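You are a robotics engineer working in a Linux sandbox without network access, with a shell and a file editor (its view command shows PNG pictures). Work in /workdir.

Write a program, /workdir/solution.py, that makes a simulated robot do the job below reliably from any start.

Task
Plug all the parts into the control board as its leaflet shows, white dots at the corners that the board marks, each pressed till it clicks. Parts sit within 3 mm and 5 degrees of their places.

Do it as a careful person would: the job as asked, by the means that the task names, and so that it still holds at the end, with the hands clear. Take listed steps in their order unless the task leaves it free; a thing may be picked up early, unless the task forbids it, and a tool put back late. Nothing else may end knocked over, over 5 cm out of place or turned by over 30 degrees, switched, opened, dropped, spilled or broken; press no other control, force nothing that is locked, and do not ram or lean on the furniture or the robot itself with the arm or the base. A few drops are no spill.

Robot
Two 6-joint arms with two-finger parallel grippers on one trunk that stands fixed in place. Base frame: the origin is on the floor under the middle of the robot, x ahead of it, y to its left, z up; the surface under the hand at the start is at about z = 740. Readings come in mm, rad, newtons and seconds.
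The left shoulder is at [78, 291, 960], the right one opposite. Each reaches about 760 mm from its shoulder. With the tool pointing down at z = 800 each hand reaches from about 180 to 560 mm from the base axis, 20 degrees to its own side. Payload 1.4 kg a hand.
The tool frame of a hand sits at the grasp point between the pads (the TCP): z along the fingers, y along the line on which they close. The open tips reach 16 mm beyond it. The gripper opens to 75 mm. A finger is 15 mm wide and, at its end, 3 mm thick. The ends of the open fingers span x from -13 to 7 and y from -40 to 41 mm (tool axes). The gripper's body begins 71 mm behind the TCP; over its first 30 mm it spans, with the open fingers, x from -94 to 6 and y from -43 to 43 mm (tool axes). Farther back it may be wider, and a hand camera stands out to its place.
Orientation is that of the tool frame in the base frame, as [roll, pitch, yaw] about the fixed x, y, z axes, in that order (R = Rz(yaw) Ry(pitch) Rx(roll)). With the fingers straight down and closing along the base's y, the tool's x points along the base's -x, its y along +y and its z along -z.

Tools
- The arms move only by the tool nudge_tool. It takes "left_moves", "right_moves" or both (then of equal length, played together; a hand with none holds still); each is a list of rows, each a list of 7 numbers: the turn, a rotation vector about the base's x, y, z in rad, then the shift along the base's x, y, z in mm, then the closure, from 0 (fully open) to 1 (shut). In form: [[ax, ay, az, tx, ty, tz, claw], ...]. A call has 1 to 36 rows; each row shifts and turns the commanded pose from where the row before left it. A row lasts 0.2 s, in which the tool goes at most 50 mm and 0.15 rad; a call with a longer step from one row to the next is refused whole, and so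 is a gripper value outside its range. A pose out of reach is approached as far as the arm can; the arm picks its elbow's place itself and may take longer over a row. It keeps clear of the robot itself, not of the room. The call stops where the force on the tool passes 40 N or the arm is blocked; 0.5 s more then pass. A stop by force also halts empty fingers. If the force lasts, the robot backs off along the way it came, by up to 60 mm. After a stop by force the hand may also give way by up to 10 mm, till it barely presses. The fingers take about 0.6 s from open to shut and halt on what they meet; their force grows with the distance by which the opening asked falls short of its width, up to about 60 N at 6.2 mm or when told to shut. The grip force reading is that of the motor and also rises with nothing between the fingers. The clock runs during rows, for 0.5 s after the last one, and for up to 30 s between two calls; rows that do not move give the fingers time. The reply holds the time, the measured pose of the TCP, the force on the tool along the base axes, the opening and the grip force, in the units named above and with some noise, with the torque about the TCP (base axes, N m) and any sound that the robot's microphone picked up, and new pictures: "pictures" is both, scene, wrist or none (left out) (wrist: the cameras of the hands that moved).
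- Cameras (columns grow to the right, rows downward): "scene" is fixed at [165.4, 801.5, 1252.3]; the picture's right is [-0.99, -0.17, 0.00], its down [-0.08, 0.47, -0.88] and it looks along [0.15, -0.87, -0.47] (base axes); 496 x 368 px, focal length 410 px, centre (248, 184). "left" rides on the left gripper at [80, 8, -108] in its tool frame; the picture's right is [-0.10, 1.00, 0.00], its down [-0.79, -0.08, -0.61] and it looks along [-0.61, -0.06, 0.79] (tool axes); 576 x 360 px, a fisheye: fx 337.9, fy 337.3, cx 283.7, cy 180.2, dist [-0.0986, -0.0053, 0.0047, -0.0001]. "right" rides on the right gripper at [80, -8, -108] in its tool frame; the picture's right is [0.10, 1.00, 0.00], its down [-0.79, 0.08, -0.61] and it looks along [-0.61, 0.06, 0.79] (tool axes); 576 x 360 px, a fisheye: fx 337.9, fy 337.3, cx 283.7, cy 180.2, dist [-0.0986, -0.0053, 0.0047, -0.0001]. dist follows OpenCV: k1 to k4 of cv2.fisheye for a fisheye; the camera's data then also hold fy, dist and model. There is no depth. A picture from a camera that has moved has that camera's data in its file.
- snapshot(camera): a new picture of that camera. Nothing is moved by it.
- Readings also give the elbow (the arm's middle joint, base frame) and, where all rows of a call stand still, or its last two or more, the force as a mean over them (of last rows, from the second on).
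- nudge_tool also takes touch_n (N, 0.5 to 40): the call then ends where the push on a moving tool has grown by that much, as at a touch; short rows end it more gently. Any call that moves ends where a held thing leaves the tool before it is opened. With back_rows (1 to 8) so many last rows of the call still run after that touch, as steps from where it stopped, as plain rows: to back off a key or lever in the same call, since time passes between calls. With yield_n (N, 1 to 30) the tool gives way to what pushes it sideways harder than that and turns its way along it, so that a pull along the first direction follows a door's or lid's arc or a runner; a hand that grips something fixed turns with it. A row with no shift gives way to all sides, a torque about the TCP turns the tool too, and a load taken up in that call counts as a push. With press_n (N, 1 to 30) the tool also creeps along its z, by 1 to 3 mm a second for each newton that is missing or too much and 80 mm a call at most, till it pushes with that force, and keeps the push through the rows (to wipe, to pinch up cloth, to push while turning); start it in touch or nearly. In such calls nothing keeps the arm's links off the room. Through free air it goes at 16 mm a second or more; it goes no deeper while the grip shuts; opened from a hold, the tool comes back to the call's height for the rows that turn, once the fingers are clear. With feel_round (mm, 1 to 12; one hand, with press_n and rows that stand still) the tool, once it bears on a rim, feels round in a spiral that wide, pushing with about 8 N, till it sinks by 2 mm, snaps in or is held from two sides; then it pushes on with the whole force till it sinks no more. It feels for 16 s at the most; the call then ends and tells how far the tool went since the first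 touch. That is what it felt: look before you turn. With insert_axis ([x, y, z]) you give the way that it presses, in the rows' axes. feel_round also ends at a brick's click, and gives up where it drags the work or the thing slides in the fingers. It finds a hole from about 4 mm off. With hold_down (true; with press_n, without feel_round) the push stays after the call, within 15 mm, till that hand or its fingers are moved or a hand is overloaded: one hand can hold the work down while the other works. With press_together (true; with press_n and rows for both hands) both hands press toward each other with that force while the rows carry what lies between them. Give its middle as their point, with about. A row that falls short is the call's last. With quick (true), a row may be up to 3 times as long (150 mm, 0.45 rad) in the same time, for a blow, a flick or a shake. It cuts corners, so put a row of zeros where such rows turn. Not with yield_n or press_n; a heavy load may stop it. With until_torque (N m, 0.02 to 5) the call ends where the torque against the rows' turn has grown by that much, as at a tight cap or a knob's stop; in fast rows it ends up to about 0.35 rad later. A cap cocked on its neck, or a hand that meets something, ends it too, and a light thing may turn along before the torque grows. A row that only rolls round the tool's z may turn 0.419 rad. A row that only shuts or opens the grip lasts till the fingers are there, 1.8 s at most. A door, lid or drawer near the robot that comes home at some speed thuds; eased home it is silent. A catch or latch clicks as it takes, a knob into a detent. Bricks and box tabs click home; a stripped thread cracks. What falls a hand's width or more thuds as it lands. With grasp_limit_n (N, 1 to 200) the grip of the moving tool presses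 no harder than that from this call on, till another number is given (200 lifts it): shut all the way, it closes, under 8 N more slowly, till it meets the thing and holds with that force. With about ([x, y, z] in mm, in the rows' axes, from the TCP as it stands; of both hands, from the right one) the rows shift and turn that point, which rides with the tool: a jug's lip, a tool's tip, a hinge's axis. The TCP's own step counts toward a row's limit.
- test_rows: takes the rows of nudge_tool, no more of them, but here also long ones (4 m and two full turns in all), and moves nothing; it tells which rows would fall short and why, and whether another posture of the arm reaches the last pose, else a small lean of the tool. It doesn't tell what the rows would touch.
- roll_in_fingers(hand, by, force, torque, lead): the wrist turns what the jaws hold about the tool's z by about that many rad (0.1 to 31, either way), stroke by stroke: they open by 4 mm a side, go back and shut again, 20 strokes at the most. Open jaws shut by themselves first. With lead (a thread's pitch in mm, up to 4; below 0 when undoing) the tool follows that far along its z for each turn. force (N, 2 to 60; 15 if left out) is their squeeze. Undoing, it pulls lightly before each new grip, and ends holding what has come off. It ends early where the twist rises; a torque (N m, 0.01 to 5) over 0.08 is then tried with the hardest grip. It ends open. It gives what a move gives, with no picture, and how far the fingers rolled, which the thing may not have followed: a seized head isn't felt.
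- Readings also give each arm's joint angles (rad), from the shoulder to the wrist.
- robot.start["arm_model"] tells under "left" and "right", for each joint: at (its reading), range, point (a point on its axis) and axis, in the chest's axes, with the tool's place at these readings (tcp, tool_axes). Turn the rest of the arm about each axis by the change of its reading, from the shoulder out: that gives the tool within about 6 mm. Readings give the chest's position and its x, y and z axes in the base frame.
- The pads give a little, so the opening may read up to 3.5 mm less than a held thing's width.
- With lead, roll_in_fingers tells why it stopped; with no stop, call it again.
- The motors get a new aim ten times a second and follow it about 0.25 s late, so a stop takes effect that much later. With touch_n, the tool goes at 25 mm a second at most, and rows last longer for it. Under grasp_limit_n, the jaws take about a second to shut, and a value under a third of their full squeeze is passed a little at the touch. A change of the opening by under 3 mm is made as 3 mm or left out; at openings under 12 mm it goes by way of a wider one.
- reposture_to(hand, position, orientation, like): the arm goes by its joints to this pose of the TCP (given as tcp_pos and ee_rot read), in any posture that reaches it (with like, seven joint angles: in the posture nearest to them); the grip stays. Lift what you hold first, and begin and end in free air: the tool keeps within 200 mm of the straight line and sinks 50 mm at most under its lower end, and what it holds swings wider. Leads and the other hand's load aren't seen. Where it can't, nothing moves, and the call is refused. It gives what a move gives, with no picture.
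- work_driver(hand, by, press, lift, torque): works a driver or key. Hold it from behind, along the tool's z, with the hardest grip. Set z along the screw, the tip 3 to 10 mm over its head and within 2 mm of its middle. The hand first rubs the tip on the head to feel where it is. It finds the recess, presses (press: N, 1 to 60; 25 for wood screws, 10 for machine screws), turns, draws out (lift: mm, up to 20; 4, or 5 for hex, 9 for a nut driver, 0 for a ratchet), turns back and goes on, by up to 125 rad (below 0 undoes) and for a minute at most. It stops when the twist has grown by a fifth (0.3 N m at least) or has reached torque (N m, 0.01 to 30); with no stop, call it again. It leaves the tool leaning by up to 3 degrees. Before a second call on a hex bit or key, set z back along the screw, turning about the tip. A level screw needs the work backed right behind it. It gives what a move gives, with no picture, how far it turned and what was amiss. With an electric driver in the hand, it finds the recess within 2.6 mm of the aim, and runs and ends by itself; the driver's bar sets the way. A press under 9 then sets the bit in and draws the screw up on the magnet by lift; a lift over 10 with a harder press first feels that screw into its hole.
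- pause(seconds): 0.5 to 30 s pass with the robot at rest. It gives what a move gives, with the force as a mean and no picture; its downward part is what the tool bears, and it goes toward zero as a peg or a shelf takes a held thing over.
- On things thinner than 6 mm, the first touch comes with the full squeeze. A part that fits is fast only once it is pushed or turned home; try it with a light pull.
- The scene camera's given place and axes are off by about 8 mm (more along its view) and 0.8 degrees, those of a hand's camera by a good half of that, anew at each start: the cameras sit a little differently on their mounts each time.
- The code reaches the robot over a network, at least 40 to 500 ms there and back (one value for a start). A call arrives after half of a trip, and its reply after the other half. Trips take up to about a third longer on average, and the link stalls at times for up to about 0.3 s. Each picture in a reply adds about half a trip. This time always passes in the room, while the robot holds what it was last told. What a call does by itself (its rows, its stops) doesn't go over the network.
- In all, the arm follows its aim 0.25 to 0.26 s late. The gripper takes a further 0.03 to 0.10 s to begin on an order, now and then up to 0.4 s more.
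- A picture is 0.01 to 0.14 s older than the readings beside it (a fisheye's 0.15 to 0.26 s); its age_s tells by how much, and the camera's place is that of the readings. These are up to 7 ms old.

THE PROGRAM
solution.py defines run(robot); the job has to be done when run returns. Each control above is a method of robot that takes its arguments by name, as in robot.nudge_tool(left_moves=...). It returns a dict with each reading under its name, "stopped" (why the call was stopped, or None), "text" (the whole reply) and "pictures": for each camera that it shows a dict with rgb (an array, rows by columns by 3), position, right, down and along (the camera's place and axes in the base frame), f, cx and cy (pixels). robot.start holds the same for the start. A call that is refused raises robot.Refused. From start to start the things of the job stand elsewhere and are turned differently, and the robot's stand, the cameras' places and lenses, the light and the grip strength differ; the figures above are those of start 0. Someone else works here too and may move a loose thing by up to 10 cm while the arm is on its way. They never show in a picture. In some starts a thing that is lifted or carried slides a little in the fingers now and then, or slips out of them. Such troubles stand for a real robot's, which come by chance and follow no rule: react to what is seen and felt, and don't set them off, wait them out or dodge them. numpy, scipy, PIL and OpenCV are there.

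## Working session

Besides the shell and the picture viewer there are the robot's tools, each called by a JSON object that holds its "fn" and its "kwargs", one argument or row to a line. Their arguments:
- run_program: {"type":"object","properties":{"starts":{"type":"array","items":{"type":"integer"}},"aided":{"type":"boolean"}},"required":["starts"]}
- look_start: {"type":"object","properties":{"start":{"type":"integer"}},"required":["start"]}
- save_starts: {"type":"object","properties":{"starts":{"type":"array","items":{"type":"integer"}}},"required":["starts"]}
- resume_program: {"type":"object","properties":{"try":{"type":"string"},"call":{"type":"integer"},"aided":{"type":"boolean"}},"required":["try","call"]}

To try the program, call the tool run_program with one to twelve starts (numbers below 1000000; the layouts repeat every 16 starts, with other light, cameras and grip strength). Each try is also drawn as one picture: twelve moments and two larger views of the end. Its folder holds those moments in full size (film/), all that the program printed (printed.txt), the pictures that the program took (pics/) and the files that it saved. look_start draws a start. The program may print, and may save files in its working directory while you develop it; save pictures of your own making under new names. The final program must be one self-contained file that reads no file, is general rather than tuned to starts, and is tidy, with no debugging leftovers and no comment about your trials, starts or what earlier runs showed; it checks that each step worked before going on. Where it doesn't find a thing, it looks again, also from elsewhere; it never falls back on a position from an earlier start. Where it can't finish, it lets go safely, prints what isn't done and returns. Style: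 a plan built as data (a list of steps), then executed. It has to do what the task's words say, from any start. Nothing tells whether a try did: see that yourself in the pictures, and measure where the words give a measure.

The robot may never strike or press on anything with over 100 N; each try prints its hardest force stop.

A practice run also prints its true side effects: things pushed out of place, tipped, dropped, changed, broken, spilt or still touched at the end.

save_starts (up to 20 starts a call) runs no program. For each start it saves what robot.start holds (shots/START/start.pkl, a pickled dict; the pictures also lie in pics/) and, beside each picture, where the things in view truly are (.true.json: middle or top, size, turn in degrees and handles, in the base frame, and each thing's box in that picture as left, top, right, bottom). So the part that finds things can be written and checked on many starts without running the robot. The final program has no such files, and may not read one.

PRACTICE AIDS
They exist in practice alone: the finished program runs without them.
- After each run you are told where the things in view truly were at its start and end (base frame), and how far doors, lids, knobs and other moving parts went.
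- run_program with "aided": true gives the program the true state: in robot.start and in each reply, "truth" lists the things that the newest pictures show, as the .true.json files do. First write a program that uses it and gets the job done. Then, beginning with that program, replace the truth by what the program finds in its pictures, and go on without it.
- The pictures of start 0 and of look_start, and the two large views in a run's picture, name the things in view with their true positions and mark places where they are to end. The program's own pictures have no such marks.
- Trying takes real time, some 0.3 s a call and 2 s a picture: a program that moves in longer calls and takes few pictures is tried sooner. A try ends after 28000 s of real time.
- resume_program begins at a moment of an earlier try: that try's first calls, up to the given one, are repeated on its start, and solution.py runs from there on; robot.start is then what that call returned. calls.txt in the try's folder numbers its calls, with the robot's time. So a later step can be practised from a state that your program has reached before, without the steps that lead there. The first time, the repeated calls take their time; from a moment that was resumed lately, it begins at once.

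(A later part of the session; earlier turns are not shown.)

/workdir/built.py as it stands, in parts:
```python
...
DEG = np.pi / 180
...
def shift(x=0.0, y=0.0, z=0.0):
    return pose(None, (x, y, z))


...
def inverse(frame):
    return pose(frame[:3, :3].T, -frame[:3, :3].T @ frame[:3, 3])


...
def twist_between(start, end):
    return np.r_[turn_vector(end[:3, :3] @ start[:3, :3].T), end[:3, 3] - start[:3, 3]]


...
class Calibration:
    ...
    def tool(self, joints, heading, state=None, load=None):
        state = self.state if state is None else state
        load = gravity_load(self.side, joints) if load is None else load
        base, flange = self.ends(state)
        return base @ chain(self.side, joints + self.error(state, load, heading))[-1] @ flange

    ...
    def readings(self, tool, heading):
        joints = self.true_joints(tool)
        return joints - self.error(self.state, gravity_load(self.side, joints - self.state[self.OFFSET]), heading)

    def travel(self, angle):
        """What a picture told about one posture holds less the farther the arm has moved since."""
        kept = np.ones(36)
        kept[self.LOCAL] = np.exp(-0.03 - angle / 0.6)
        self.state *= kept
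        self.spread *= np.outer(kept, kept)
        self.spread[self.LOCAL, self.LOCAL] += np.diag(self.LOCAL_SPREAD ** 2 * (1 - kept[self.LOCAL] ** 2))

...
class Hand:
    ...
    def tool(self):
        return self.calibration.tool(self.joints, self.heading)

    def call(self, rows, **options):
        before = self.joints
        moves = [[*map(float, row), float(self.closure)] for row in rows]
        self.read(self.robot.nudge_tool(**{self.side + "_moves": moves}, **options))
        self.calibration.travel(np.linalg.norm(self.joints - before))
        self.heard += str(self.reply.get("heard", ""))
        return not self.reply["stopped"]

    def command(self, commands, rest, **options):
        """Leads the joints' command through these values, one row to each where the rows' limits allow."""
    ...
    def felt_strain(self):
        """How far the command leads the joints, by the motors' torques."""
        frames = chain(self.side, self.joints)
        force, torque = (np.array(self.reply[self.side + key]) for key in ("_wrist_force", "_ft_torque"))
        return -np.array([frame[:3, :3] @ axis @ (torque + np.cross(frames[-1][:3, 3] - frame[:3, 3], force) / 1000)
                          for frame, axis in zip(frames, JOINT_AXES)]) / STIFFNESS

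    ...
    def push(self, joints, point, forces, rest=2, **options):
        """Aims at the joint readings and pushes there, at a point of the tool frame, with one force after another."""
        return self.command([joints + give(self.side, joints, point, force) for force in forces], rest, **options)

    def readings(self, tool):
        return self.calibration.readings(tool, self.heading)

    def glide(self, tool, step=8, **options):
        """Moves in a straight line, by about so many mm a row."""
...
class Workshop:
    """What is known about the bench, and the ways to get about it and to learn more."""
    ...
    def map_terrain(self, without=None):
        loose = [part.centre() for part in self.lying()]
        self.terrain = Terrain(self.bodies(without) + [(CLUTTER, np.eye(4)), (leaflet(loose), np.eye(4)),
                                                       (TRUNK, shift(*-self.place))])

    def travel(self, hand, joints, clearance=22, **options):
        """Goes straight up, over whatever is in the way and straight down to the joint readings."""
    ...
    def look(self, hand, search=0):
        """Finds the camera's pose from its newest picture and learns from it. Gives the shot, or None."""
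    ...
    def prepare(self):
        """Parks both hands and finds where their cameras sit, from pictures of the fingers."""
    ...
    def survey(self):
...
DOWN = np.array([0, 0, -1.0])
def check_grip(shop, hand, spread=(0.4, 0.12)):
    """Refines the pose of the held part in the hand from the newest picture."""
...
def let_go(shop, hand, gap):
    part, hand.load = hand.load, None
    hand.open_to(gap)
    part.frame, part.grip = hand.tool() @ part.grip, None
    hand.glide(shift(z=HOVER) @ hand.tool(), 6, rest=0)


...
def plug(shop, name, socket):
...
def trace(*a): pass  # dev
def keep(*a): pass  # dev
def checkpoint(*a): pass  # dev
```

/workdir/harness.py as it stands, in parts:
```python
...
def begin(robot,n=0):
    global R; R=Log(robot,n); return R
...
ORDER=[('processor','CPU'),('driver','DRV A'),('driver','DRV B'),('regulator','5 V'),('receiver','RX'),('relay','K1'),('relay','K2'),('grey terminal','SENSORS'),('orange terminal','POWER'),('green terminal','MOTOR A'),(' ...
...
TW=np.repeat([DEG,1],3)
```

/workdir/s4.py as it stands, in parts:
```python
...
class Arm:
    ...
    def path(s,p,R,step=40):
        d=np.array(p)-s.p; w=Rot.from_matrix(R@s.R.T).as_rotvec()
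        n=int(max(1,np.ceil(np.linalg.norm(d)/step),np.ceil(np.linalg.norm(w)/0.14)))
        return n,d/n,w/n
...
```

```bash
cd /workdir/runs; grep -E '=====|PLAN|RESULT|above|entered|leaned|pressed|seated|rim|STOP|search' 013_start1/trace.txt | cut -d' ' -f1,4- | cut -c1-120 | head -150
```

```text
20 ===== processor CPU
21 PLAN processor left True 2.07 y -0.01 -0.00 [0.00 0.00 26.90]
34 above [0.16 0.09 -0.04 -0.19 0.33 10.27]
35 entered [-0.29 -0.18 -0.03 1.18 -1.02 9.50]
36 leaned [0.05 -0.17 0.20 2.10 1.48 0.07]
37 pressed 12 [0.10 -0.28 0.20 2.35 1.84 -0.92]  [0.20 0.30 12.30]
38 pressed 18 [0.21 -0.28 0.31 2.06 2.34 -2.72] snap [-1.20 -0.30 17.60]
39 seated [-0.16 -0.16 0.20 0.93 -0.15 -0.57]
41 RESULT processor True
41 ===== driver DRV A
42 PLAN driver left False 9.08 y -0.00 0.00 [10.00 0.00 6.50]
56 PLAN driver left False 5.50 y 50.00 -40.00 [8.95 -3.10 26.33]
71 PLAN driver left True 1.67 y 5.00 5.00 [0.10 -3.10 27.07]
84 above [0.20 0.08 0.30 0.99 0.33 10.92]
85 entered [0.05 0.13 0.06 -0.53 0.47 7.33]
86 leaned [-0.06 -0.14 0.29 0.59 2.02 1.84]
87 pressed 12 [0.05 -0.37 0.41 0.70 2.82 -0.82]  [2.70 -1.50 11.10]
88 pressed 18 [-0.17 -0.65 0.40 0.44 2.98 -2.59] snap [-1.10 -0.80 14.30]
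89 seated [-0.45 -0.88 0.19 0.71 0.02 -0.19]
91 RESULT driver True
91 ===== driver DRV B
92 PLAN driver left False 5.58 y 50.00 -40.00 [8.95 -3.10 26.33]
106 PLAN driver left True 1.74 y 5.00 5.00 [0.10 -3.10 27.07]
120 above [0.04 -0.01 0.10 0.48 0.11 11.51]
121 entered [-0.10 0.02 0.10 -0.44 0.06 6.56]
122 leaned [-0.10 -0.36 0.10 0.74 0.44 1.09]
123 pressed 12 [0.07 -0.30 0.12 0.52 1.25 -0.51]  [0.20 0.10 10.70]
124 pressed 18 [0.19 -0.35 0.01 0.25 1.65 -2.40] snap [0.50 -1.90 16.70]
125 seated [-0.21 -0.34 0.10 0.59 0.01 -0.37]
127 RESULT driver True
127 ===== regulator 5 V
128 PLAN regulator left True 3.06 x 10.00 10.00 [0.20 -2.87 27.78]
141 above [-0.15 -0.32 -0.03 1.92 -0.73 12.90]
142 entered [-0.12 -0.19 0.05 0.46 -0.28 9.57]
143 leaned [-0.23 0.04 0.12 0.15 -0.09 4.82]
144 pressed 12 [-0.23 0.21 0.09 -0.12 0.33 2.69]  [-3.70 1.60 10.20]
145 pressed 18 [0.06 0.61 0.08 -0.60 0.82 -3.38] snap [-0.40 -0.40 17.30]
146 seated [-0.01 0.28 0.13 0.05 -0.72 -0.89]
148 RESULT regulator True
148 ===== receiver RX
149 PLAN receiver left False 6.25 x 35.00 35.00 [0.00 -9.05 5.64]
163 PLAN receiver right True 2.85 x 50.00 -40.00 [0.00 -8.36 20.11]
176 above [-0.05 0.17 0.06 -0.14 -0.62 10.83]
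177 entered [0.33 -0.70 0.18 1.27 0.33 11.00]
178 leaned [-0.60 -0.45 -0.01 0.74 -1.90 5.89]
179 rim [-0.52 -0.53 -0.41 0.60 -1.24 6.86]
184 above [0.45 -0.15 -0.09 0.09 0.79 12.28]
185 entered [0.11 -1.08 -0.23 4.14 0.92 13.20]
186 leaned [-0.77 -0.63 -0.33 2.67 -0.79 6.61]
187 rim [-0.69 -1.19 -0.92 4.59 -0.67 8.49]
192 above [0.16 0.34 -0.24 -1.03 0.72 11.90]
193 entered [0.16 -0.13 0.03 0.73 0.38 9.14]
194 leaned [-0.94 -0.06 -0.23 0.92 -2.85 4.32]
195 pressed 12 [-2.10 0.14 -0.33 -0.42 -4.22 -2.43]  [0.10 0.30 10.90]
196 pressed 18 [-2.39 0.17 -0.29 -1.63 -4.91 -5.07]  [-0.20 0.80 17.50]
197 STOPPED stopped in row 4 (right hand): the arm was blocked; the commanded pose is now the measured one
197 pressed 25 [-1.58 -0.71 0.07 0.41 -3.09 -1.34]  [1.00 0.50 0.60]
198 STOPPED stopped in row 7 (right hand): the arm was blocked; the commanded pose is now the measured one
198 pressed 32 [-1.69 -0.94 0.01 0.07 -3.42 -2.26]  [-0.20 -0.10 0.50]
199 seated [-1.01 -0.71 0.40 -0.48 -0.39 0.05]
201 RESULT receiver False
201 ===== relay K1
203 PLAN relay left False 5.56 y 30.02 30.00 [12.01 0.00 10.15]
217 PLAN relay left True 2.08 y -34.99 55.00 [12.25 0.00 25.76]
231 above [0.10 -0.07 0.09 0.45 0.35 10.96]
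232 entered [-0.19 -0.51 -0.03 1.86 -0.50 9.87]
233 leaned [0.14 0.22 0.11 -0.47 1.72 5.05]
234 rim [0.19 -0.27 0.03 0.77 0.41 6.27]
239 above [-0.33 -0.17 0.02 1.13 -1.18 11.62]
240 entered [-0.10 -0.30 0.02 0.41 0.17 8.17]
241 leaned [-0.09 -0.12 -0.15 -0.67 0.19 5.69]
242 rim [0.11 -0.49 0.12 0.77 0.41 6.57]
247 above [-0.07 -0.13 -0.05 -0.03 0.19 11.62]
248 entered [0.05 -0.02 -0.05 1.77 -0.46 8.24]
249 leaned [0.30 0.21 -0.02 -0.05 1.20 4.95]
250 pressed 12 [0.48 0.61 -0.07 -2.43 2.40 2.33]  [2.50 -0.40 8.20]
251 STOPPED stopped in row 4 (left hand): the arm was blocked; the commanded pose is now the measured one
251 pressed 18 [0.15 -0.06 0.14 0.23 0.89 3.18]  [-0.50 0.90 2.70]
252 STOPPED stopped in row 7 (left hand): the arm was blocked; the commanded pose is now the measured one
252 pressed 25 [-0.07 -0.17 0.31 -0.23 1.34 3.30]  [0.70 0.60 1.60]
253 STOPPED stopped in row 6 (left hand): the arm was blocked; the commanded pose is now the measured one
253 pressed 32 [-0.18 0.63 0.12 -3.97 2.67 -1.04] snap [0.20 0.50 0.20]
254 seated [-0.22 0.39 0.39 -1.24 1.32 -0.08]
256 RESULT relay True
256 ===== relay K2
257 PLAN relay left False 5.84 y 50.00 -40.00 [-10.28 0.00 27.61]
271 PLAN relay left True 0.80 x -0.00 -0.00 [0.00 -3.00 26.85]
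283 above [-0.22 -0.36 0.09 0.43 -1.12 13.31]
284 entered [-0.32 -0.61 -0.14 0.57 -1.06 10.46]
285 leaned [-0.07 -0.18 -0.12 -1.16 -1.01 5.66]
286 rim [-0.32 -0.20 -0.56 0.15 -1.12 5.79]
291 above [0.04 0.06 0.18 -0.60 0.04 11.89]
292 entered [-0.38 -0.77 0.05 2.28 -1.47 9.05]
293 leaned [-0.09 -0.17 0.07 -0.98 -0.82 5.06]
294 rim [-0.42 -0.02 -0.15 0.21 -1.20 5.23]
299 above [-0.05 -0.36 0.40 1.03 -0.21 14.14]
300 entered [-0.03 -0.16 0.23 0.64 0.17 8.51]
301 leaned [-0.13 0.10 0.14 -0.98 -1.04 4.58]
302 pressed 12 [-0.17 0.25 0.17 -2.02 -1.42 2.27]  [-0.30 0.00 11.10]
303 pressed 18 [-0.16 0.23 0.19 -2.20 -1.07 -0.51]  [-1.20 0.20 16.50]
304 pressed 25 [-0.08 0.43 0.10 -3.09 -1.40 -4.65] snap [0.20 0.30 24.10]
305 seated [-0.17 0.27 -0.00 0.25 -1.19 -1.38]
307 RESULT relay True
307 ===== grey terminal SENSORS
309 PLAN grey terminal right False 10.50 y 35.00 35.00 [14.46 0.00 17.48]
323 PLAN grey terminal left False 6.95 y 50.00 -40.00 [12.86 0.00 27.73]
337 PLAN grey terminal left True 1.82 y 30.00 30.00 [-3.20 0.00 27.91]
350 above [0.20 0.12 0.03 -0.91 0.93 8.98]
351 entered [0.13 0.26 0.02 -1.57 0.17 9.06]
352 leaned [0.29 0.38 -0.10 -2.50 0.99 5.65]
353 rim [0.10 0.86 -0.07 -1.98 0.50 6.39]
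358 above [-0.38 -0.28 -0.12 0.40 -1.94 12.69]
359 entered [-0.11 0.00 0.02 -1.01 -0.39 11.20]
360 leaned [0.26 0.63 -0.05 -4.14 1.54 5.71]
361 rim [0.18 0.96 -0.17 -3.85 0.38 6.41]
366 above [-0.33 0.05 -0.01 -0.49 -0.37 11.60]
367 entered [-0.42 -0.33 0.06 0.22 -0.27 10.99]
368 leaned [0.03 0.30 0.04 -2.40 1.22 5.78]
369 rim [-0.06 0.64 -0.12 -1.54 0.55 6.59]
372 RESULT grey terminal False
372 ===== orange terminal POWER
374 PLAN orange terminal right False 10.15 y 10.00 10.00 [14.54 0.00 11.77]
387 PLAN orange terminal left False 6.66 y 50.01 -40.00 [12.86 0.00 27.73]
401 PLAN orange terminal left True 1.56 y 15.01 15.00 [-1.58 0.00 28.15]
414 above [0.21 0.42 0.21 -1.81 0.98 10.63]
415 entered [-0.08 -0.36 0.03 1.35 -0.17 8.95]
416 leaned [0.09 -0.08 0.08 -0.31 0.71 4.79]
417 pressed 12 [0.20 -0.37 0.25 0.68 1.21 -3.42] snap [1.10 -1.50 7.10]
418 seated [-0.09 -0.60 -0.18 2.35 -0.07 -2.48]
420 RESULT orange terminal True
420 ===== green terminal MOTOR A
422 PLAN green terminal right False 11.28 y 31.69 30.00 [15.86 0.00 23.90]
437 PLAN green terminal left False 6.60 y 50.00 -40.00 [12.86 0.00 27.73]
451 PLAN green terminal left True 1.47 x -0.00 -0.00 [2.95 -1.50 27.25]
465 above [-0.26 -0.30 0.19 1.16 -0.61 13.59]
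466 entered [0.03 -0.36 0.19 0.33 0.91 10.88]
467 leaned [0.59 0.52 0.16 -2.26 2.63 0.44]
468 pressed 12 [0.92 0.60 0.27 -2.78 3.49 -2.71]  [1.10 -0.30 10.30]
469 pressed 18 [0.96 0.64 0.38 -3.27 3.40 -4.58] snap [-1.70 0.10 15.80]
470 seated [0.52 0.74 0.56 -1.45 1.77 -2.65]
472 RESULT green terminal True
472 ===== green terminal MOTOR B
474 PLAN green terminal right False 9.24 y -35.00 55.00 [21.96 0.00 17.23]
489 PLAN green terminal left True 1.47 x 0.00 -0.00 [2.95 -1.50 27.25]
502 above [-0.16 -0.34 0.10 1.06 0.29 14.54]
503 entered [-0.25 -0.45 -0.00 0.80 -0.87 11.57]
504 leaned [0.66 0.55 0.21 -1.75 3.05 -2.94]
505 pressed 12 [0.94 0.59 0.33 -1.83 4.90 -4.47]  [-0.10 0.00 10.30]
506 pressed 18 [1.05 0.69 0.33 -2.43 5.07 -6.45] snap [-2.00 0.40 16.60]
507 seated [0.24 0.63 -0.40 -0.72 1.35 -4.31]
```

```bash
cd /workdir/runs; grep -E '=====|PLAN|RESULT|above|leaned|pressed|seated|rim|STOP|search' 013_start1/trace.txt | cut -d' ' -f1,4- | cut -c1-100 | awk '$1>508'; tail -1 013_start1/trace.txt; grep -E 'PLAN.*True|RESULT|leaned|snap|seated|STOP|search' 013_start4/trace.txt | cut -d' ' -f1,4- | cut -c1-75
```

```text
509 RESULT green terminal True
509 ===== red fuse 50 A
511 PLAN red fuse right True 5.09 y -30.01 60.00 [14.41 0.00 25.05]
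525 above [0.68 -0.25 -0.24 1.55 3.05 13.63]
527 leaned [-0.05 0.09 0.36 -2.88 1.16 4.78]
528 pressed 12 [-0.64 0.76 0.79 -5.37 0.93 0.54]  [0.50 -0.90 9.90]
529 pressed 18 [-0.54 1.16 0.98 -7.13 1.31 -5.56] snap [0.30 -0.80 17.90]
530 seated [0.15 0.69 0.12 -0.75 -0.76 0.20]
532 RESULT red fuse True
532 ===== orange fuse 40 A
534 PLAN orange fuse right False 11.42 y 50.00 -40.00 [-12.40 0.00 27.44]
548 PLAN orange fuse left True 0.89 x -15.00 -15.00 [0.00 2.82 27.66]
562 above [0.05 -0.03 0.17 -0.77 0.84 11.27]
564 leaned [0.24 -0.38 0.35 2.75 1.95 7.63]
565 rim [0.23 -0.27 -0.18 3.32 0.63 8.71]
570 above [0.02 0.14 0.06 -1.18 0.50 12.23]
572 leaned [0.27 -0.16 0.11 0.33 0.95 7.49]
573 rim [-0.04 0.05 -0.04 1.25 0.77 8.77]
578 above [0.10 -0.27 0.23 0.53 0.54 12.01]
580 leaned [0.36 -0.56 0.05 2.32 1.23 7.24]
581 rim [0.02 -0.49 -0.26 3.48 0.25 8.72]
584 RESULT orange fuse False
584 ===== green fuse 30 A
586 PLAN green fuse right False 13.72 y 5.00 5.00 [-14.31 0.00 17.76]
602 PLAN green fuse left False 9.93 z -35.01 55.00 [-12.25 -10.41 15.00]
616 PLAN green fuse left True 1.54 x 50.00 -40.00 [0.00 -3.94 26.70]
628 above [-0.09 -0.41 0.02 1.36 0.79 12.59]
630 leaned [0.21 -0.19 0.37 1.29 1.95 7.24]
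631 rim [0.02 -0.08 0.22 2.16 0.03 9.07]
636 above [0.28 -0.41 0.32 2.93 0.50 12.39]
638 leaned [0.07 0.29 0.20 -1.24 0.34 4.88]
639 pressed 12 [0.36 0.40 0.33 -1.74 1.35 3.33]  [0.20 -2.50 10.20]
640 pressed 18 [0.71 0.38 0.35 -1.90 1.99 0.06]  [-0.30 -2.60 15.40]
641 pressed 25 [1.29 0.46 0.18 -2.14 2.94 -3.64] snap [-1.10 -0.70 23.50]
642 seated [-0.06 0.51 -0.12 -0.52 -1.64 1.48]
644 RESULT green fuse True
644 ===== knob None
645 PLAN knob left True 1.01 y 20.00 20.00 [-2.52 0.00 19.47]
659 above [0.28 0.34 0.18 -1.86 2.48 13.74]
661 leaned [0.26 -0.09 0.14 0.79 0.11 2.47]
662 pressed 12 [0.37 -0.03 0.14 0.05 0.66 1.28]  [0.20 0.00 11.20]
663 pressed 18 [0.54 -0.02 0.20 0.01 0.94 -0.32] snap [-0.50 0.40 17.80]
664 seated [0.18 -0.38 -0.20 2.70 0.12 1.84]
666 RESULT knob True
666 1662s c209 CHECKPOINT
21 PLAN processor left True 2.07 y -0.00 -0.00 [0.00 0.00 26.90]
37 leaned [0.09 -0.11 -0.11 -0.52 0.28 0.14]
39 pressed 18 [0.13 -0.27 -0.22 -1.14 -0.08 -3.35] snap [-0.30 0.00 14.70]
40 seated [-0.14 -0.50 0.14 0.69 -0.24 -0.24]
42 RESULT processor True
70 PLAN driver left True 1.67 y 5.00 5.00 [0.10 -3.10 27.07]
86 leaned [0.02 0.12 -0.25 -0.94 0.25 1.15]
88 pressed 18 [-0.12 -0.02 -0.38 -1.79 -0.18 -3.39] snap [0.00 0.70 15.20]
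89 seated [-0.32 -0.36 -0.16 0.40 0.01 -0.25]
91 RESULT driver True
120 PLAN driver left True 1.72 y 5.00 5.00 [0.10 -3.10 27.07]
135 leaned [-0.10 0.03 -0.21 -0.99 0.66 -0.37]
138 pressed 25 [-0.07 0.27 -0.09 -1.99 0.99 -4.90] snap [1.00 1.00 23.80]
139 seated [-0.18 -0.21 0.03 0.39 0.05 -0.24]
141 RESULT driver True
142 PLAN regulator left True 3.05 x 10.00 10.00 [0.20 -2.87 27.78]
158 leaned [-0.02 0.49 0.02 -3.67 -0.38 6.87]
166 leaned [-0.14 -0.14 0.30 0.99 0.91 4.26]
168 pressed 18 [-0.19 0.38 0.34 -0.45 1.03 -4.00] snap [1.70 -1.80 18.30]
169 seated [-0.17 -0.03 0.14 0.16 -0.68 -1.02]
171 RESULT regulator True
173 PLAN receiver right True 1.25 x 45.00 45.00 [0.00 -3.89 18.28]
189 leaned [-0.32 0.01 -0.27 0.40 -2.17 6.76]
197 leaned [-0.17 -0.21 -0.25 1.80 -1.44 5.73]
205 leaned [-0.15 -0.11 0.04 0.52 1.08 5.28]
209 RESULT receiver False
223 PLAN relay left True 2.11 y -34.98 55.00 [12.25 0.00 25.76]
239 leaned [0.07 0.16 -0.07 -0.70 -0.87 4.62]
241 STOPPED stopped in row 4 (left hand): the arm was blocked; the commande
242 STOPPED stopped in row 7 (left hand): the arm was blocked; the commande
242 pressed 25 [0.02 1.54 -0.36 -1.62 -1.77 -1.58] snap [3.30 0.40 -1.50]
243 seated [0.17 1.04 0.40 0.97 0.39 -0.25]
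245 RESULT relay True
258 PLAN relay left True 2.24 y -34.99 55.00 [12.25 0.00 25.76]
270 search [0.56 [-137.32 -13.36 11.86] [-133.85 -16.69 0.00]]
271 PLAN relay left True 4.61 x -40.01 50.00 [0.00 -8.03 26.00]
287 leaned [0.08 0.01 -0.12 -0.18 -0.01 5.43]
295 leaned [-0.20 -0.08 0.00 -0.46 -1.12 4.77]
297 pressed 18 [0.25 0.86 0.39 -3.26 1.40 -3.96] snap [1.10 -1.40 18.20]
298 seated [-0.45 -0.13 0.24 0.15 -1.72 -0.41]
300 RESULT relay True
329 PLAN grey terminal left True 1.82 x -25.00 -25.00 [2.95 -0.67 27.56]
345 leaned [0.97 -0.13 0.15 -1.08 2.10 0.43]
347 pressed 18 [1.66 0.30 0.15 -4.76 2.30 -4.96] snap [2.00 0.20 16.20]
348 seated [0.63 -1.00 0.21 -0.88 0.26 -0.97]
350 RESULT grey terminal True
355 search [0.58 [-150.65 45.97 7.98] [-147.29 46.80 0.00]]
372 PLAN orange terminal left True 1.44 x -5.00 -5.00 [2.95 -0.10 27.32]
390 leaned [0.05 0.00 0.06 -1.20 1.67 4.37]
392 pressed 18 [0.54 0.29 -0.07 -3.10 2.79 -3.38] snap [0.50 -1.10 15.20]
393 seated [0.18 -0.20 -0.20 -0.76 -0.08 -0.69]
395 RESULT orange terminal True
410 PLAN green terminal left True 1.46 x -5.00 -5.00 [2.95 0.10 27.32]
424 leaned [-0.45 0.33 0.10 -0.91 0.05 3.11]
426 pressed 18 [-0.79 0.89 0.22 -1.38 -1.46 -2.72] snap [0.60 -0.20 15.50]
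427 seated [-0.59 0.77 0.31 -0.63 -0.70 -0.62]
429 RESULT green terminal True
457 PLAN green terminal left True 1.47 x 0.00 -0.00 [2.95 -1.50 27.25]
472 leaned [-0.07 0.28 0.07 -0.94 0.88 0.18]
474 pressed 18 [-0.07 0.45 0.18 -1.61 2.10 -3.11] snap [0.80 -1.20 18.60]
475 seated [-0.27 0.36 -0.08 -0.54 -0.36 -0.43]
477 RESULT green terminal True
491 PLAN red fuse right True 2.79 y -35.00 55.00 [14.34 0.00 25.04]
507 leaned [0.05 0.41 0.20 -1.17 1.19 5.32]
515 leaned [0.05 0.32 0.35 -2.06 1.41 4.34]
517 STOPPED stopped in row 4 (right hand): the arm was blocked; the command
518 STOPPED stopped in row 7 (right hand): the arm was blocked; the command
518 pressed 25 [0.47 0.44 0.70 -3.77 1.77 -1.93] snap [-0.20 1.00 2.60]
519 seated [0.46 0.24 0.38 0.19 0.00 0.02]
521 RESULT red fuse True
534 search [0.60 [114.10 -297.47 3.68] [101.65 -284.98 0.00]]
550 PLAN orange fuse left True 3.80 y -34.99 55.00 [-14.34 0.00 25.04]
566 leaned [0.01 -0.09 0.08 -0.68 0.76 5.05]
574 leaned [-0.09 0.01 -0.34 -1.37 -1.52 5.59]
582 leaned [-0.03 -0.14 0.05 -0.34 0.67 4.70]
584 STOPPED stopped in row 4 (left hand): the arm was blocked; the commande
585 STOPPED stopped in row 5 (left hand): the arm was blocked; the commande
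585 pressed 25 [-0.19 0.31 0.38 -0.10 0.05 -0.26] snap [-1.00 0.70 1.60]
586 seated [-0.03 0.28 0.40 0.54 0.07 0.09]
588 RESULT orange fuse True
606 search [0.51 [-100.54 -127.12 14.40] [-100.00 -128.34 0.00]]
611 search [0.50 [-100.39 -127.03 14.37] [-99.91 -128.32 0.00]]
616 search [0.50 [-100.25 -127.08 14.15] [-100.06 -128.59 0.00]]
621 search [0.51 [-100.30 -127.14 14.24] [-99.99 -128.44 0.00]]
626 search [0.52 [-100.38 -127.09 14.32] [-99.65 -128.67 0.00]]
626 RESULT green fuse False
628 PLAN knob left True 0.66 x -0.01 0.00 [0.00 1.50 19.65]
645 leaned [0.11 -0.45 0.02 0.57 1.32 3.10]
647 pressed 18 [-0.05 -0.81 0.17 0.43 2.83 0.28] snap [0.50 -0.80 16.50]
648 seated [-0.49 -1.01 -0.05 0.55 0.45 2.54]
650 RESULT knob True
```

View /workdir/runs/013_start1/film.png

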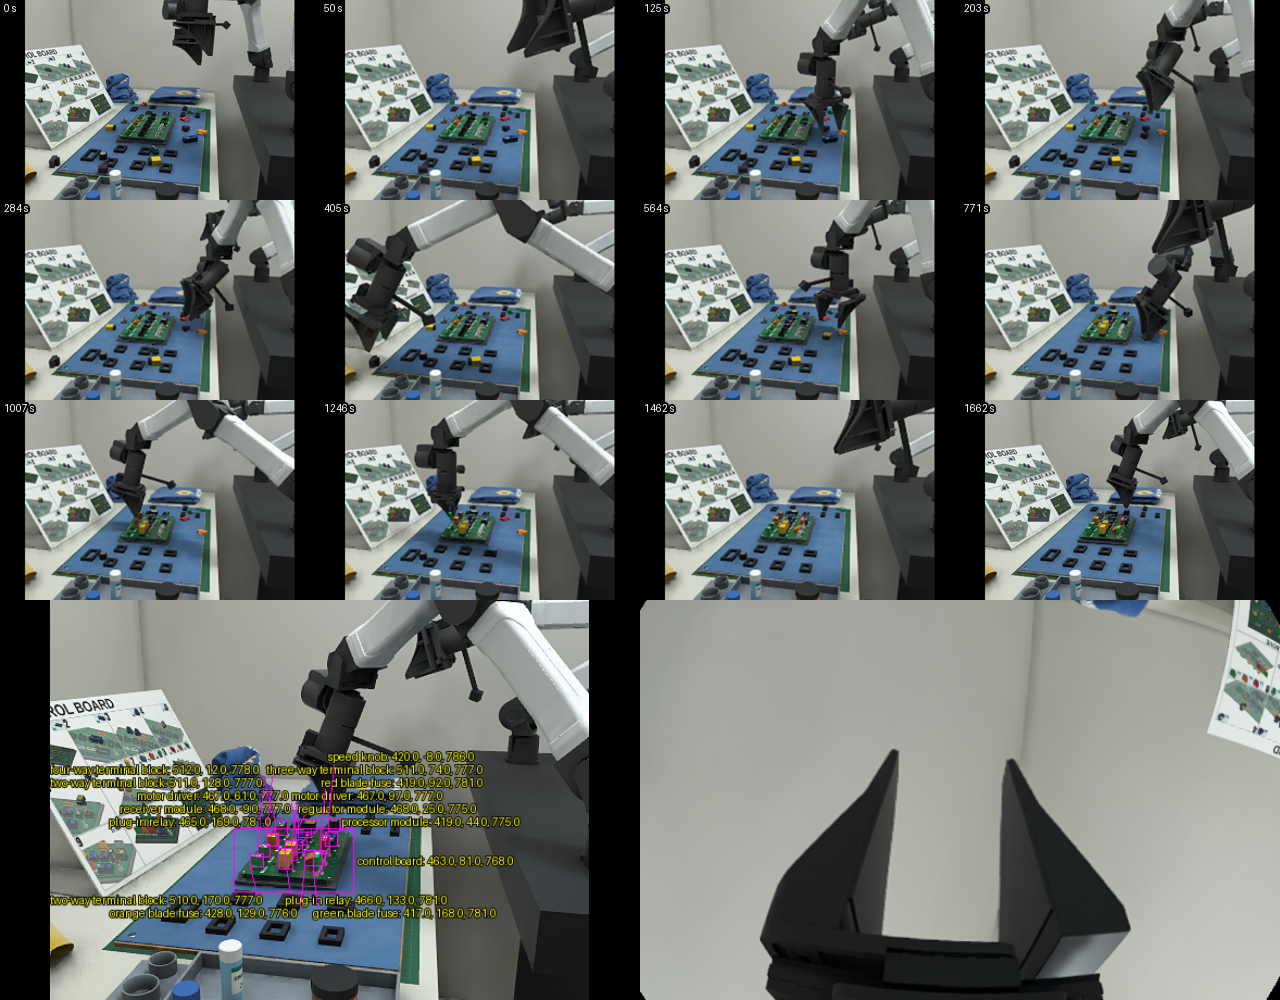

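```bash
cd /workdir
cat > solution.py <<'E'
import sys; sys.path.insert(0,'/workdir')
from harness import *
import built
n=int(os.getcwd().split('start')[-1])//16
def insert(shop,part,transfer):
    hand,goal=transfer.hand,transfer.target
    at=lambda h,x=0,y=0: shift(x,y,h)@goal@inverse(part.grip)
    off=lambda: twist_between(goal,hand.tool()@part.grip)/TW
    shop.map_terrain(); shop.travel(hand,hand.readings(at(24))); hand.glide(at(15),4,rest=3,pictures='wrist'); check_grip(shop,hand); checkpoint(shop,transfer._replace(hand=None))
    hand.glide(at(45)); q0=hand.joints.copy(); c0=hand.joints+hand.strain; S=[]
    for d in [*np.arange(0,3.1,.25),3,3,*np.arange(2.75,-.1,-.25),0,0,*np.arange(.25,2.6,.25)]:
        hand.command([c0+d*DEG*np.array([1,-1,-1,1,1,1])*[.5,1,1,1,1,1]],1); S.append(np.r_[d,(hand.joints-q0)/DEG])
    np.save('stair.npy',S)
    for x,y in [(0,0),(1.5,0),(-1.5,0),(0,1.5),(0,-1.5),(2,2),(-2,-2),(-2,2),(0,0)]:
        hand.glide(at(25,x,y),4,rest=1); hand.glide(at(15,x,y),3,rest=1); hand.glide(at(9,x,y),2,rest=1); a=off(); t=hand.reply['time_s']; hand.heard=''
        hand.call(np.zeros((3,6)),press_n=6,feel_round=4,insert_axis=[0,0,-1]); r=hand.reply; b=off()
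        hand.strain=hand.felt_strain(); s=hand.strain/DEG
        hand.push(hand.joints,part.grip[:3,3],[DOWN*.5],3,pictures='wrist'); shop.look(hand); keep('felt',hand,shop)
        trace('FEEL',(x,y),a[3:],b[3:],off(),round(r['time_s']-t),r.get('the %s tool went since the first touch'%hand.side),r[hand.side+'_wrist_force'],hand.heard,r['stopped'])
        if hand.heard: break
    for f in (12,18,24,30):
        if hand.heard: break
        hand.call(np.zeros((12,6)),press_n=f,insert_axis=[0,0,-1]); r=hand.reply; trace('PRESS',f,off(),r[hand.side+'_wrist_force'],r[hand.side+'_ft_torque'],hand.felt_strain()/DEG,hand.heard)
    hand.strain=hand.felt_strain(); hand.push(hand.joints,part.grip[:3,3],[DOWN*0],3); trace('relieved',off(),hand.felt_strain()/DEG)
    part.seated=True; let_go(shop,hand,transfer.grasp.opening-4); return True
built.insert=insert
def run(robot):
    W=Workshop(begin(robot),[k for k,_ in ORDER]); W.prepare(); W.survey(); checkpoint(W)
    plug(W,*[('relay','K1'),('red fuse','50 A'),('regulator','5 V'),('receiver','RX')][n])
E
```

```text
(no output)
```

{"fn": "run_program", "kwargs": {
  "starts": [4,20,36,52]
}}

```text
start 4: the program ran to its end; ended at 439 s after 135 calls; force stops 1, the hardest at 42 N; side effects: none; picture: runs/014_start4/film.png
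truly, at the start (base frame, mm): processor module middle [488.0, 362.0, 758.0], turned -149.0 degrees; regulator module middle [341.0, 196.0, 757.0], turned 40.0 degrees; receiver module middle [291.0, 303.0, 758.0], turned -116.0 degrees; motor driver middle [269.0, 167.0, 748.0], turned -41.0 degrees; motor driver middle [323.0, 344.0, 756.0], turned 5.0 degrees; plug-in relay middle [432.0, 279.0, 756.0], turned 115.0 degrees; plug-in relay middle [419.0, 386.0, 754.0], turned 167.0 degrees; green blade fuse middle [399.0, -204.0, 752.0], turned -63.0 degrees; orange blade fuse middle [568.0, -206.0, 752.0], turned -90.0 degrees; red blade fuse middle [465.0, -133.0, 752.0], turned 132.0 degrees; two-way terminal block middle [576.0, 230.0, 755.0], turned -107.0 degrees; two-way terminal block middle [586.0, 136.0, 755.0], turned -36.0 degrees; three-way terminal block middle [321.0, 126.0, 755.0], turned 16.0 degrees; four-way terminal block middle [598.0, -9.0, 755.0], turned -78.0 degrees; speed knob middle [520.0, 283.0, 756.0], turned 63.0 degrees; flux jar middle [345.0, 465.0, 765.0], turned -90.0 degrees
truly, at the end (base frame, mm): processor module middle [490.0, 362.0, 758.0], turned -150.0 degrees; regulator module middle [343.0, 196.0, 757.0], turned 40.0 degrees; receiver module middle [293.0, 303.0, 758.0], turned -116.0 degrees; motor driver middle [269.0, 167.0, 748.0], turned -41.0 degrees; motor driver middle [325.0, 344.0, 756.0], turned 5.0 degrees; plug-in relay middle [469.0, 168.0, 777.0], turned 83.0 degrees; plug-in relay middle [421.0, 387.0, 754.0], turned 174.0 degrees; green blade fuse middle [400.0, -204.0, 752.0], turned -63.0 degrees; orange blade fuse middle [569.0, -206.0, 752.0], turned -91.0 degrees; red blade fuse middle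 [467.0, -133.0, 752.0], turned 132.0 degrees; two-way terminal block middle [578.0, 230.0, 755.0], turned -108.0 degrees; two-way terminal block middle [588.0, 135.0, 755.0], turned -36.0 degrees; three-way terminal block middle [323.0, 126.0, 755.0], turned 16.0 degrees; four-way terminal block middle [600.0, -10.0, 755.0], turned -78.0 degrees; speed knob middle [522.0, 283.0, 756.0], turned 63.0 degrees; control board middle [476.0, 78.0, 768.0], turned -94.0 degrees

start 20: the program ran to its end; ended at 485 s after 138 calls; force stops 0; side effects: none; picture: runs/014_start20/film.png
truly, at the start (base frame, mm): processor module middle [488.0, 362.0, 758.0], turned -150.0 degrees; regulator module middle [341.0, 196.0, 757.0], turned 40.0 degrees; receiver module middle [291.0, 303.0, 758.0], turned -116.0 degrees; motor driver middle [269.0, 167.0, 748.0], turned -41.0 degrees; motor driver middle [323.0, 344.0, 756.0], turned 5.0 degrees; plug-in relay middle [432.0, 279.0, 756.0], turned 115.0 degrees; plug-in relay middle [419.0, 386.0, 754.0], turned 167.0 degrees; green blade fuse middle [399.0, -204.0, 752.0], turned -63.0 degrees; orange blade fuse middle [568.0, -206.0, 752.0], turned -90.0 degrees; red blade fuse middle [465.0, -133.0, 752.0], turned 132.0 degrees; two-way terminal block middle [576.0, 230.0, 755.0], turned -107.0 degrees; two-way terminal block middle [586.0, 136.0, 755.0], turned -36.0 degrees; three-way terminal block middle [321.0, 126.0, 755.0], turned 16.0 degrees; four-way terminal block middle [598.0, -9.0, 755.0], turned -78.0 degrees; speed knob middle [520.0, 283.0, 756.0], turned 63.0 degrees; flux jar middle [345.0, 465.0, 765.0], turned -90.0 degrees
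truly, at the end (base frame, mm): processor module middle [490.0, 363.0, 758.0], turned -150.0 degrees; regulator module middle [342.0, 197.0, 757.0], turned 40.0 degrees; receiver module middle [292.0, 304.0, 758.0], turned -116.0 degrees; motor driver middle [269.0, 167.0, 748.0], turned -41.0 degrees; motor driver middle [325.0, 345.0, 756.0], turned 5.0 degrees; plug-in relay middle [434.0, 280.0, 756.0], turned 115.0 degrees; plug-in relay middle [421.0, 387.0, 754.0], turned 175.0 degrees; green blade fuse middle [400.0, -203.0, 752.0], turned -63.0 degrees; orange blade fuse middle [569.0, -205.0, 752.0], turned -91.0 degrees; red blade fuse middle [428.0, 116.0, 778.0], turned 88.0 degrees; two-way terminal block middle [577.0, 231.0, 755.0], turned -108.0 degrees; two-way terminal block middle [588.0, 136.0, 755.0], turned -36.0 degrees; three-way terminal block middle [323.0, 127.0, 755.0], turned 16.0 degrees; four-way terminal block middle [599.0, -9.0, 755.0], turned -78.0 degrees; speed knob middle [521.0, 284.0, 756.0], turned 63.0 degrees; control board middle [466.0, 81.0, 768.0], turned -90.0 degrees

start 36: the program ran to its end; ended at 140 s after 23 calls; force stops 0; side effects: none; picture: runs/014_start36/film.png
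truly, at the start (base frame, mm): processor module middle [488.0, 362.0, 758.0], turned -150.0 degrees; regulator module middle [341.0, 196.0, 757.0], turned 40.0 degrees; receiver module middle [291.0, 303.0, 758.0], turned -116.0 degrees; motor driver middle [269.0, 167.0, 748.0], turned -41.0 degrees; motor driver middle [323.0, 344.0, 756.0], turned 5.0 degrees; plug-in relay middle [432.0, 279.0, 756.0], turned 115.0 degrees; plug-in relay middle [419.0, 386.0, 754.0], turned 167.0 degrees; green blade fuse middle [399.0, -204.0, 752.0], turned -63.0 degrees; orange blade fuse middle [568.0, -206.0, 752.0], turned -90.0 degrees; red blade fuse middle [465.0, -133.0, 752.0], turned 132.0 degrees; two-way terminal block middle [576.0, 230.0, 755.0], turned -107.0 degrees; two-way terminal block middle [586.0, 136.0, 755.0], turned -36.0 degrees; three-way terminal block middle [321.0, 126.0, 755.0], turned 16.0 degrees; four-way terminal block middle [598.0, -9.0, 755.0], turned -78.0 degrees; speed knob middle [520.0, 283.0, 756.0], turned 63.0 degrees; folded club t-shirt middle [430.0, -368.0, 771.0], turned -89.0 degrees
truly, at the end (base frame, mm): processor module middle [488.0, 362.0, 758.0], turned -150.0 degrees; regulator module middle [330.0, 292.0, 757.0], turned 42.0 degrees; receiver module middle [291.0, 303.0, 758.0], turned -116.0 degrees; motor driver middle [269.0, 167.0, 748.0], turned -41.0 degrees; motor driver middle [323.0, 344.0, 756.0], turned 5.0 degrees; plug-in relay middle [432.0, 279.0, 756.0], turned 115.0 degrees; plug-in relay middle [419.0, 386.0, 754.0], turned 167.0 degrees; orange blade fuse middle [568.0, -206.0, 752.0], turned -91.0 degrees; red blade fuse middle [465.0, -133.0, 752.0], turned 132.0 degrees; two-way terminal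 block middle [576.0, 230.0, 755.0], turned -108.0 degrees; two-way terminal block middle [586.0, 136.0, 755.0], turned -36.0 degrees; three-way terminal block middle [321.0, 126.0, 755.0], turned 16.0 degrees; four-way terminal block middle [598.0, -9.0, 755.0], turned -78.0 degrees; speed knob middle [520.0, 283.0, 756.0], turned 63.0 degrees; control board middle [465.0, 80.0, 768.0], turned -90.0 degrees; blue project board middle [455.0, 80.0, 749.0], turned -90.0 degrees

start 52: the program ran to its end; ended at 484 s after 122 calls; force stops 1, the hardest at 40 N; side effects: none; picture: runs/014_start52/film.png
truly, at the start (base frame, mm): processor module middle [488.0, 362.0, 758.0], turned -150.0 degrees; regulator module middle [341.0, 196.0, 757.0], turned 40.0 degrees; receiver module middle [291.0, 303.0, 758.0], turned -116.0 degrees; motor driver middle [269.0, 167.0, 748.0], turned -41.0 degrees; motor driver middle [323.0, 344.0, 756.0], turned 5.0 degrees; plug-in relay middle [432.0, 279.0, 756.0], turned 115.0 degrees; plug-in relay middle [419.0, 386.0, 754.0], turned 167.0 degrees; green blade fuse middle [399.0, -204.0, 752.0], turned -63.0 degrees; orange blade fuse middle [568.0, -206.0, 752.0], turned -90.0 degrees; red blade fuse middle [465.0, -133.0, 752.0], turned 132.0 degrees; two-way terminal block middle [576.0, 230.0, 755.0], turned -107.0 degrees; two-way terminal block middle [586.0, 136.0, 755.0], turned -36.0 degrees; three-way terminal block middle [321.0, 126.0, 755.0], turned 16.0 degrees; four-way terminal block middle [598.0, -9.0, 755.0], turned -78.0 degrees; speed knob middle [520.0, 283.0, 756.0], turned 63.0 degrees; folded club t-shirt middle [430.0, -368.0, 771.0], turned -89.0 degrees
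truly, at the end (base frame, mm): processor module middle [488.0, 363.0, 758.0], turned -149.0 degrees; regulator module middle [341.0, 197.0, 757.0], turned 40.0 degrees; receiver module middle [497.0, 4.0, 776.0], turned -87.0 degrees; motor driver middle [269.0, 167.0, 748.0], turned -41.0 degrees; motor driver middle [324.0, 345.0, 756.0], turned 5.0 degrees; plug-in relay middle [433.0, 280.0, 756.0], turned 115.0 degrees; plug-in relay middle [420.0, 386.0, 754.0], turned 173.0 degrees; green blade fuse middle [399.0, -203.0, 752.0], turned -63.0 degrees; orange blade fuse middle [569.0, -205.0, 752.0], turned -90.0 degrees; red blade fuse middle [466.0, -132.0, 752.0], turned 132.0 degrees; two-way terminal block middle [576.0, 231.0, 755.0], turned -107.0 degrees; two-way terminal block middle [587.0, 137.0, 755.0], turned -36.0 degrees; three-way terminal block middle [322.0, 127.0, 755.0], turned 16.0 degrees; four-way terminal block middle [599.0, -9.0, 755.0], turned -78.0 degrees; speed knob middle [520.0, 284.0, 756.0], turned 63.0 degrees; control board middle [466.0, 81.0, 768.0], turned -90.0 degrees
```

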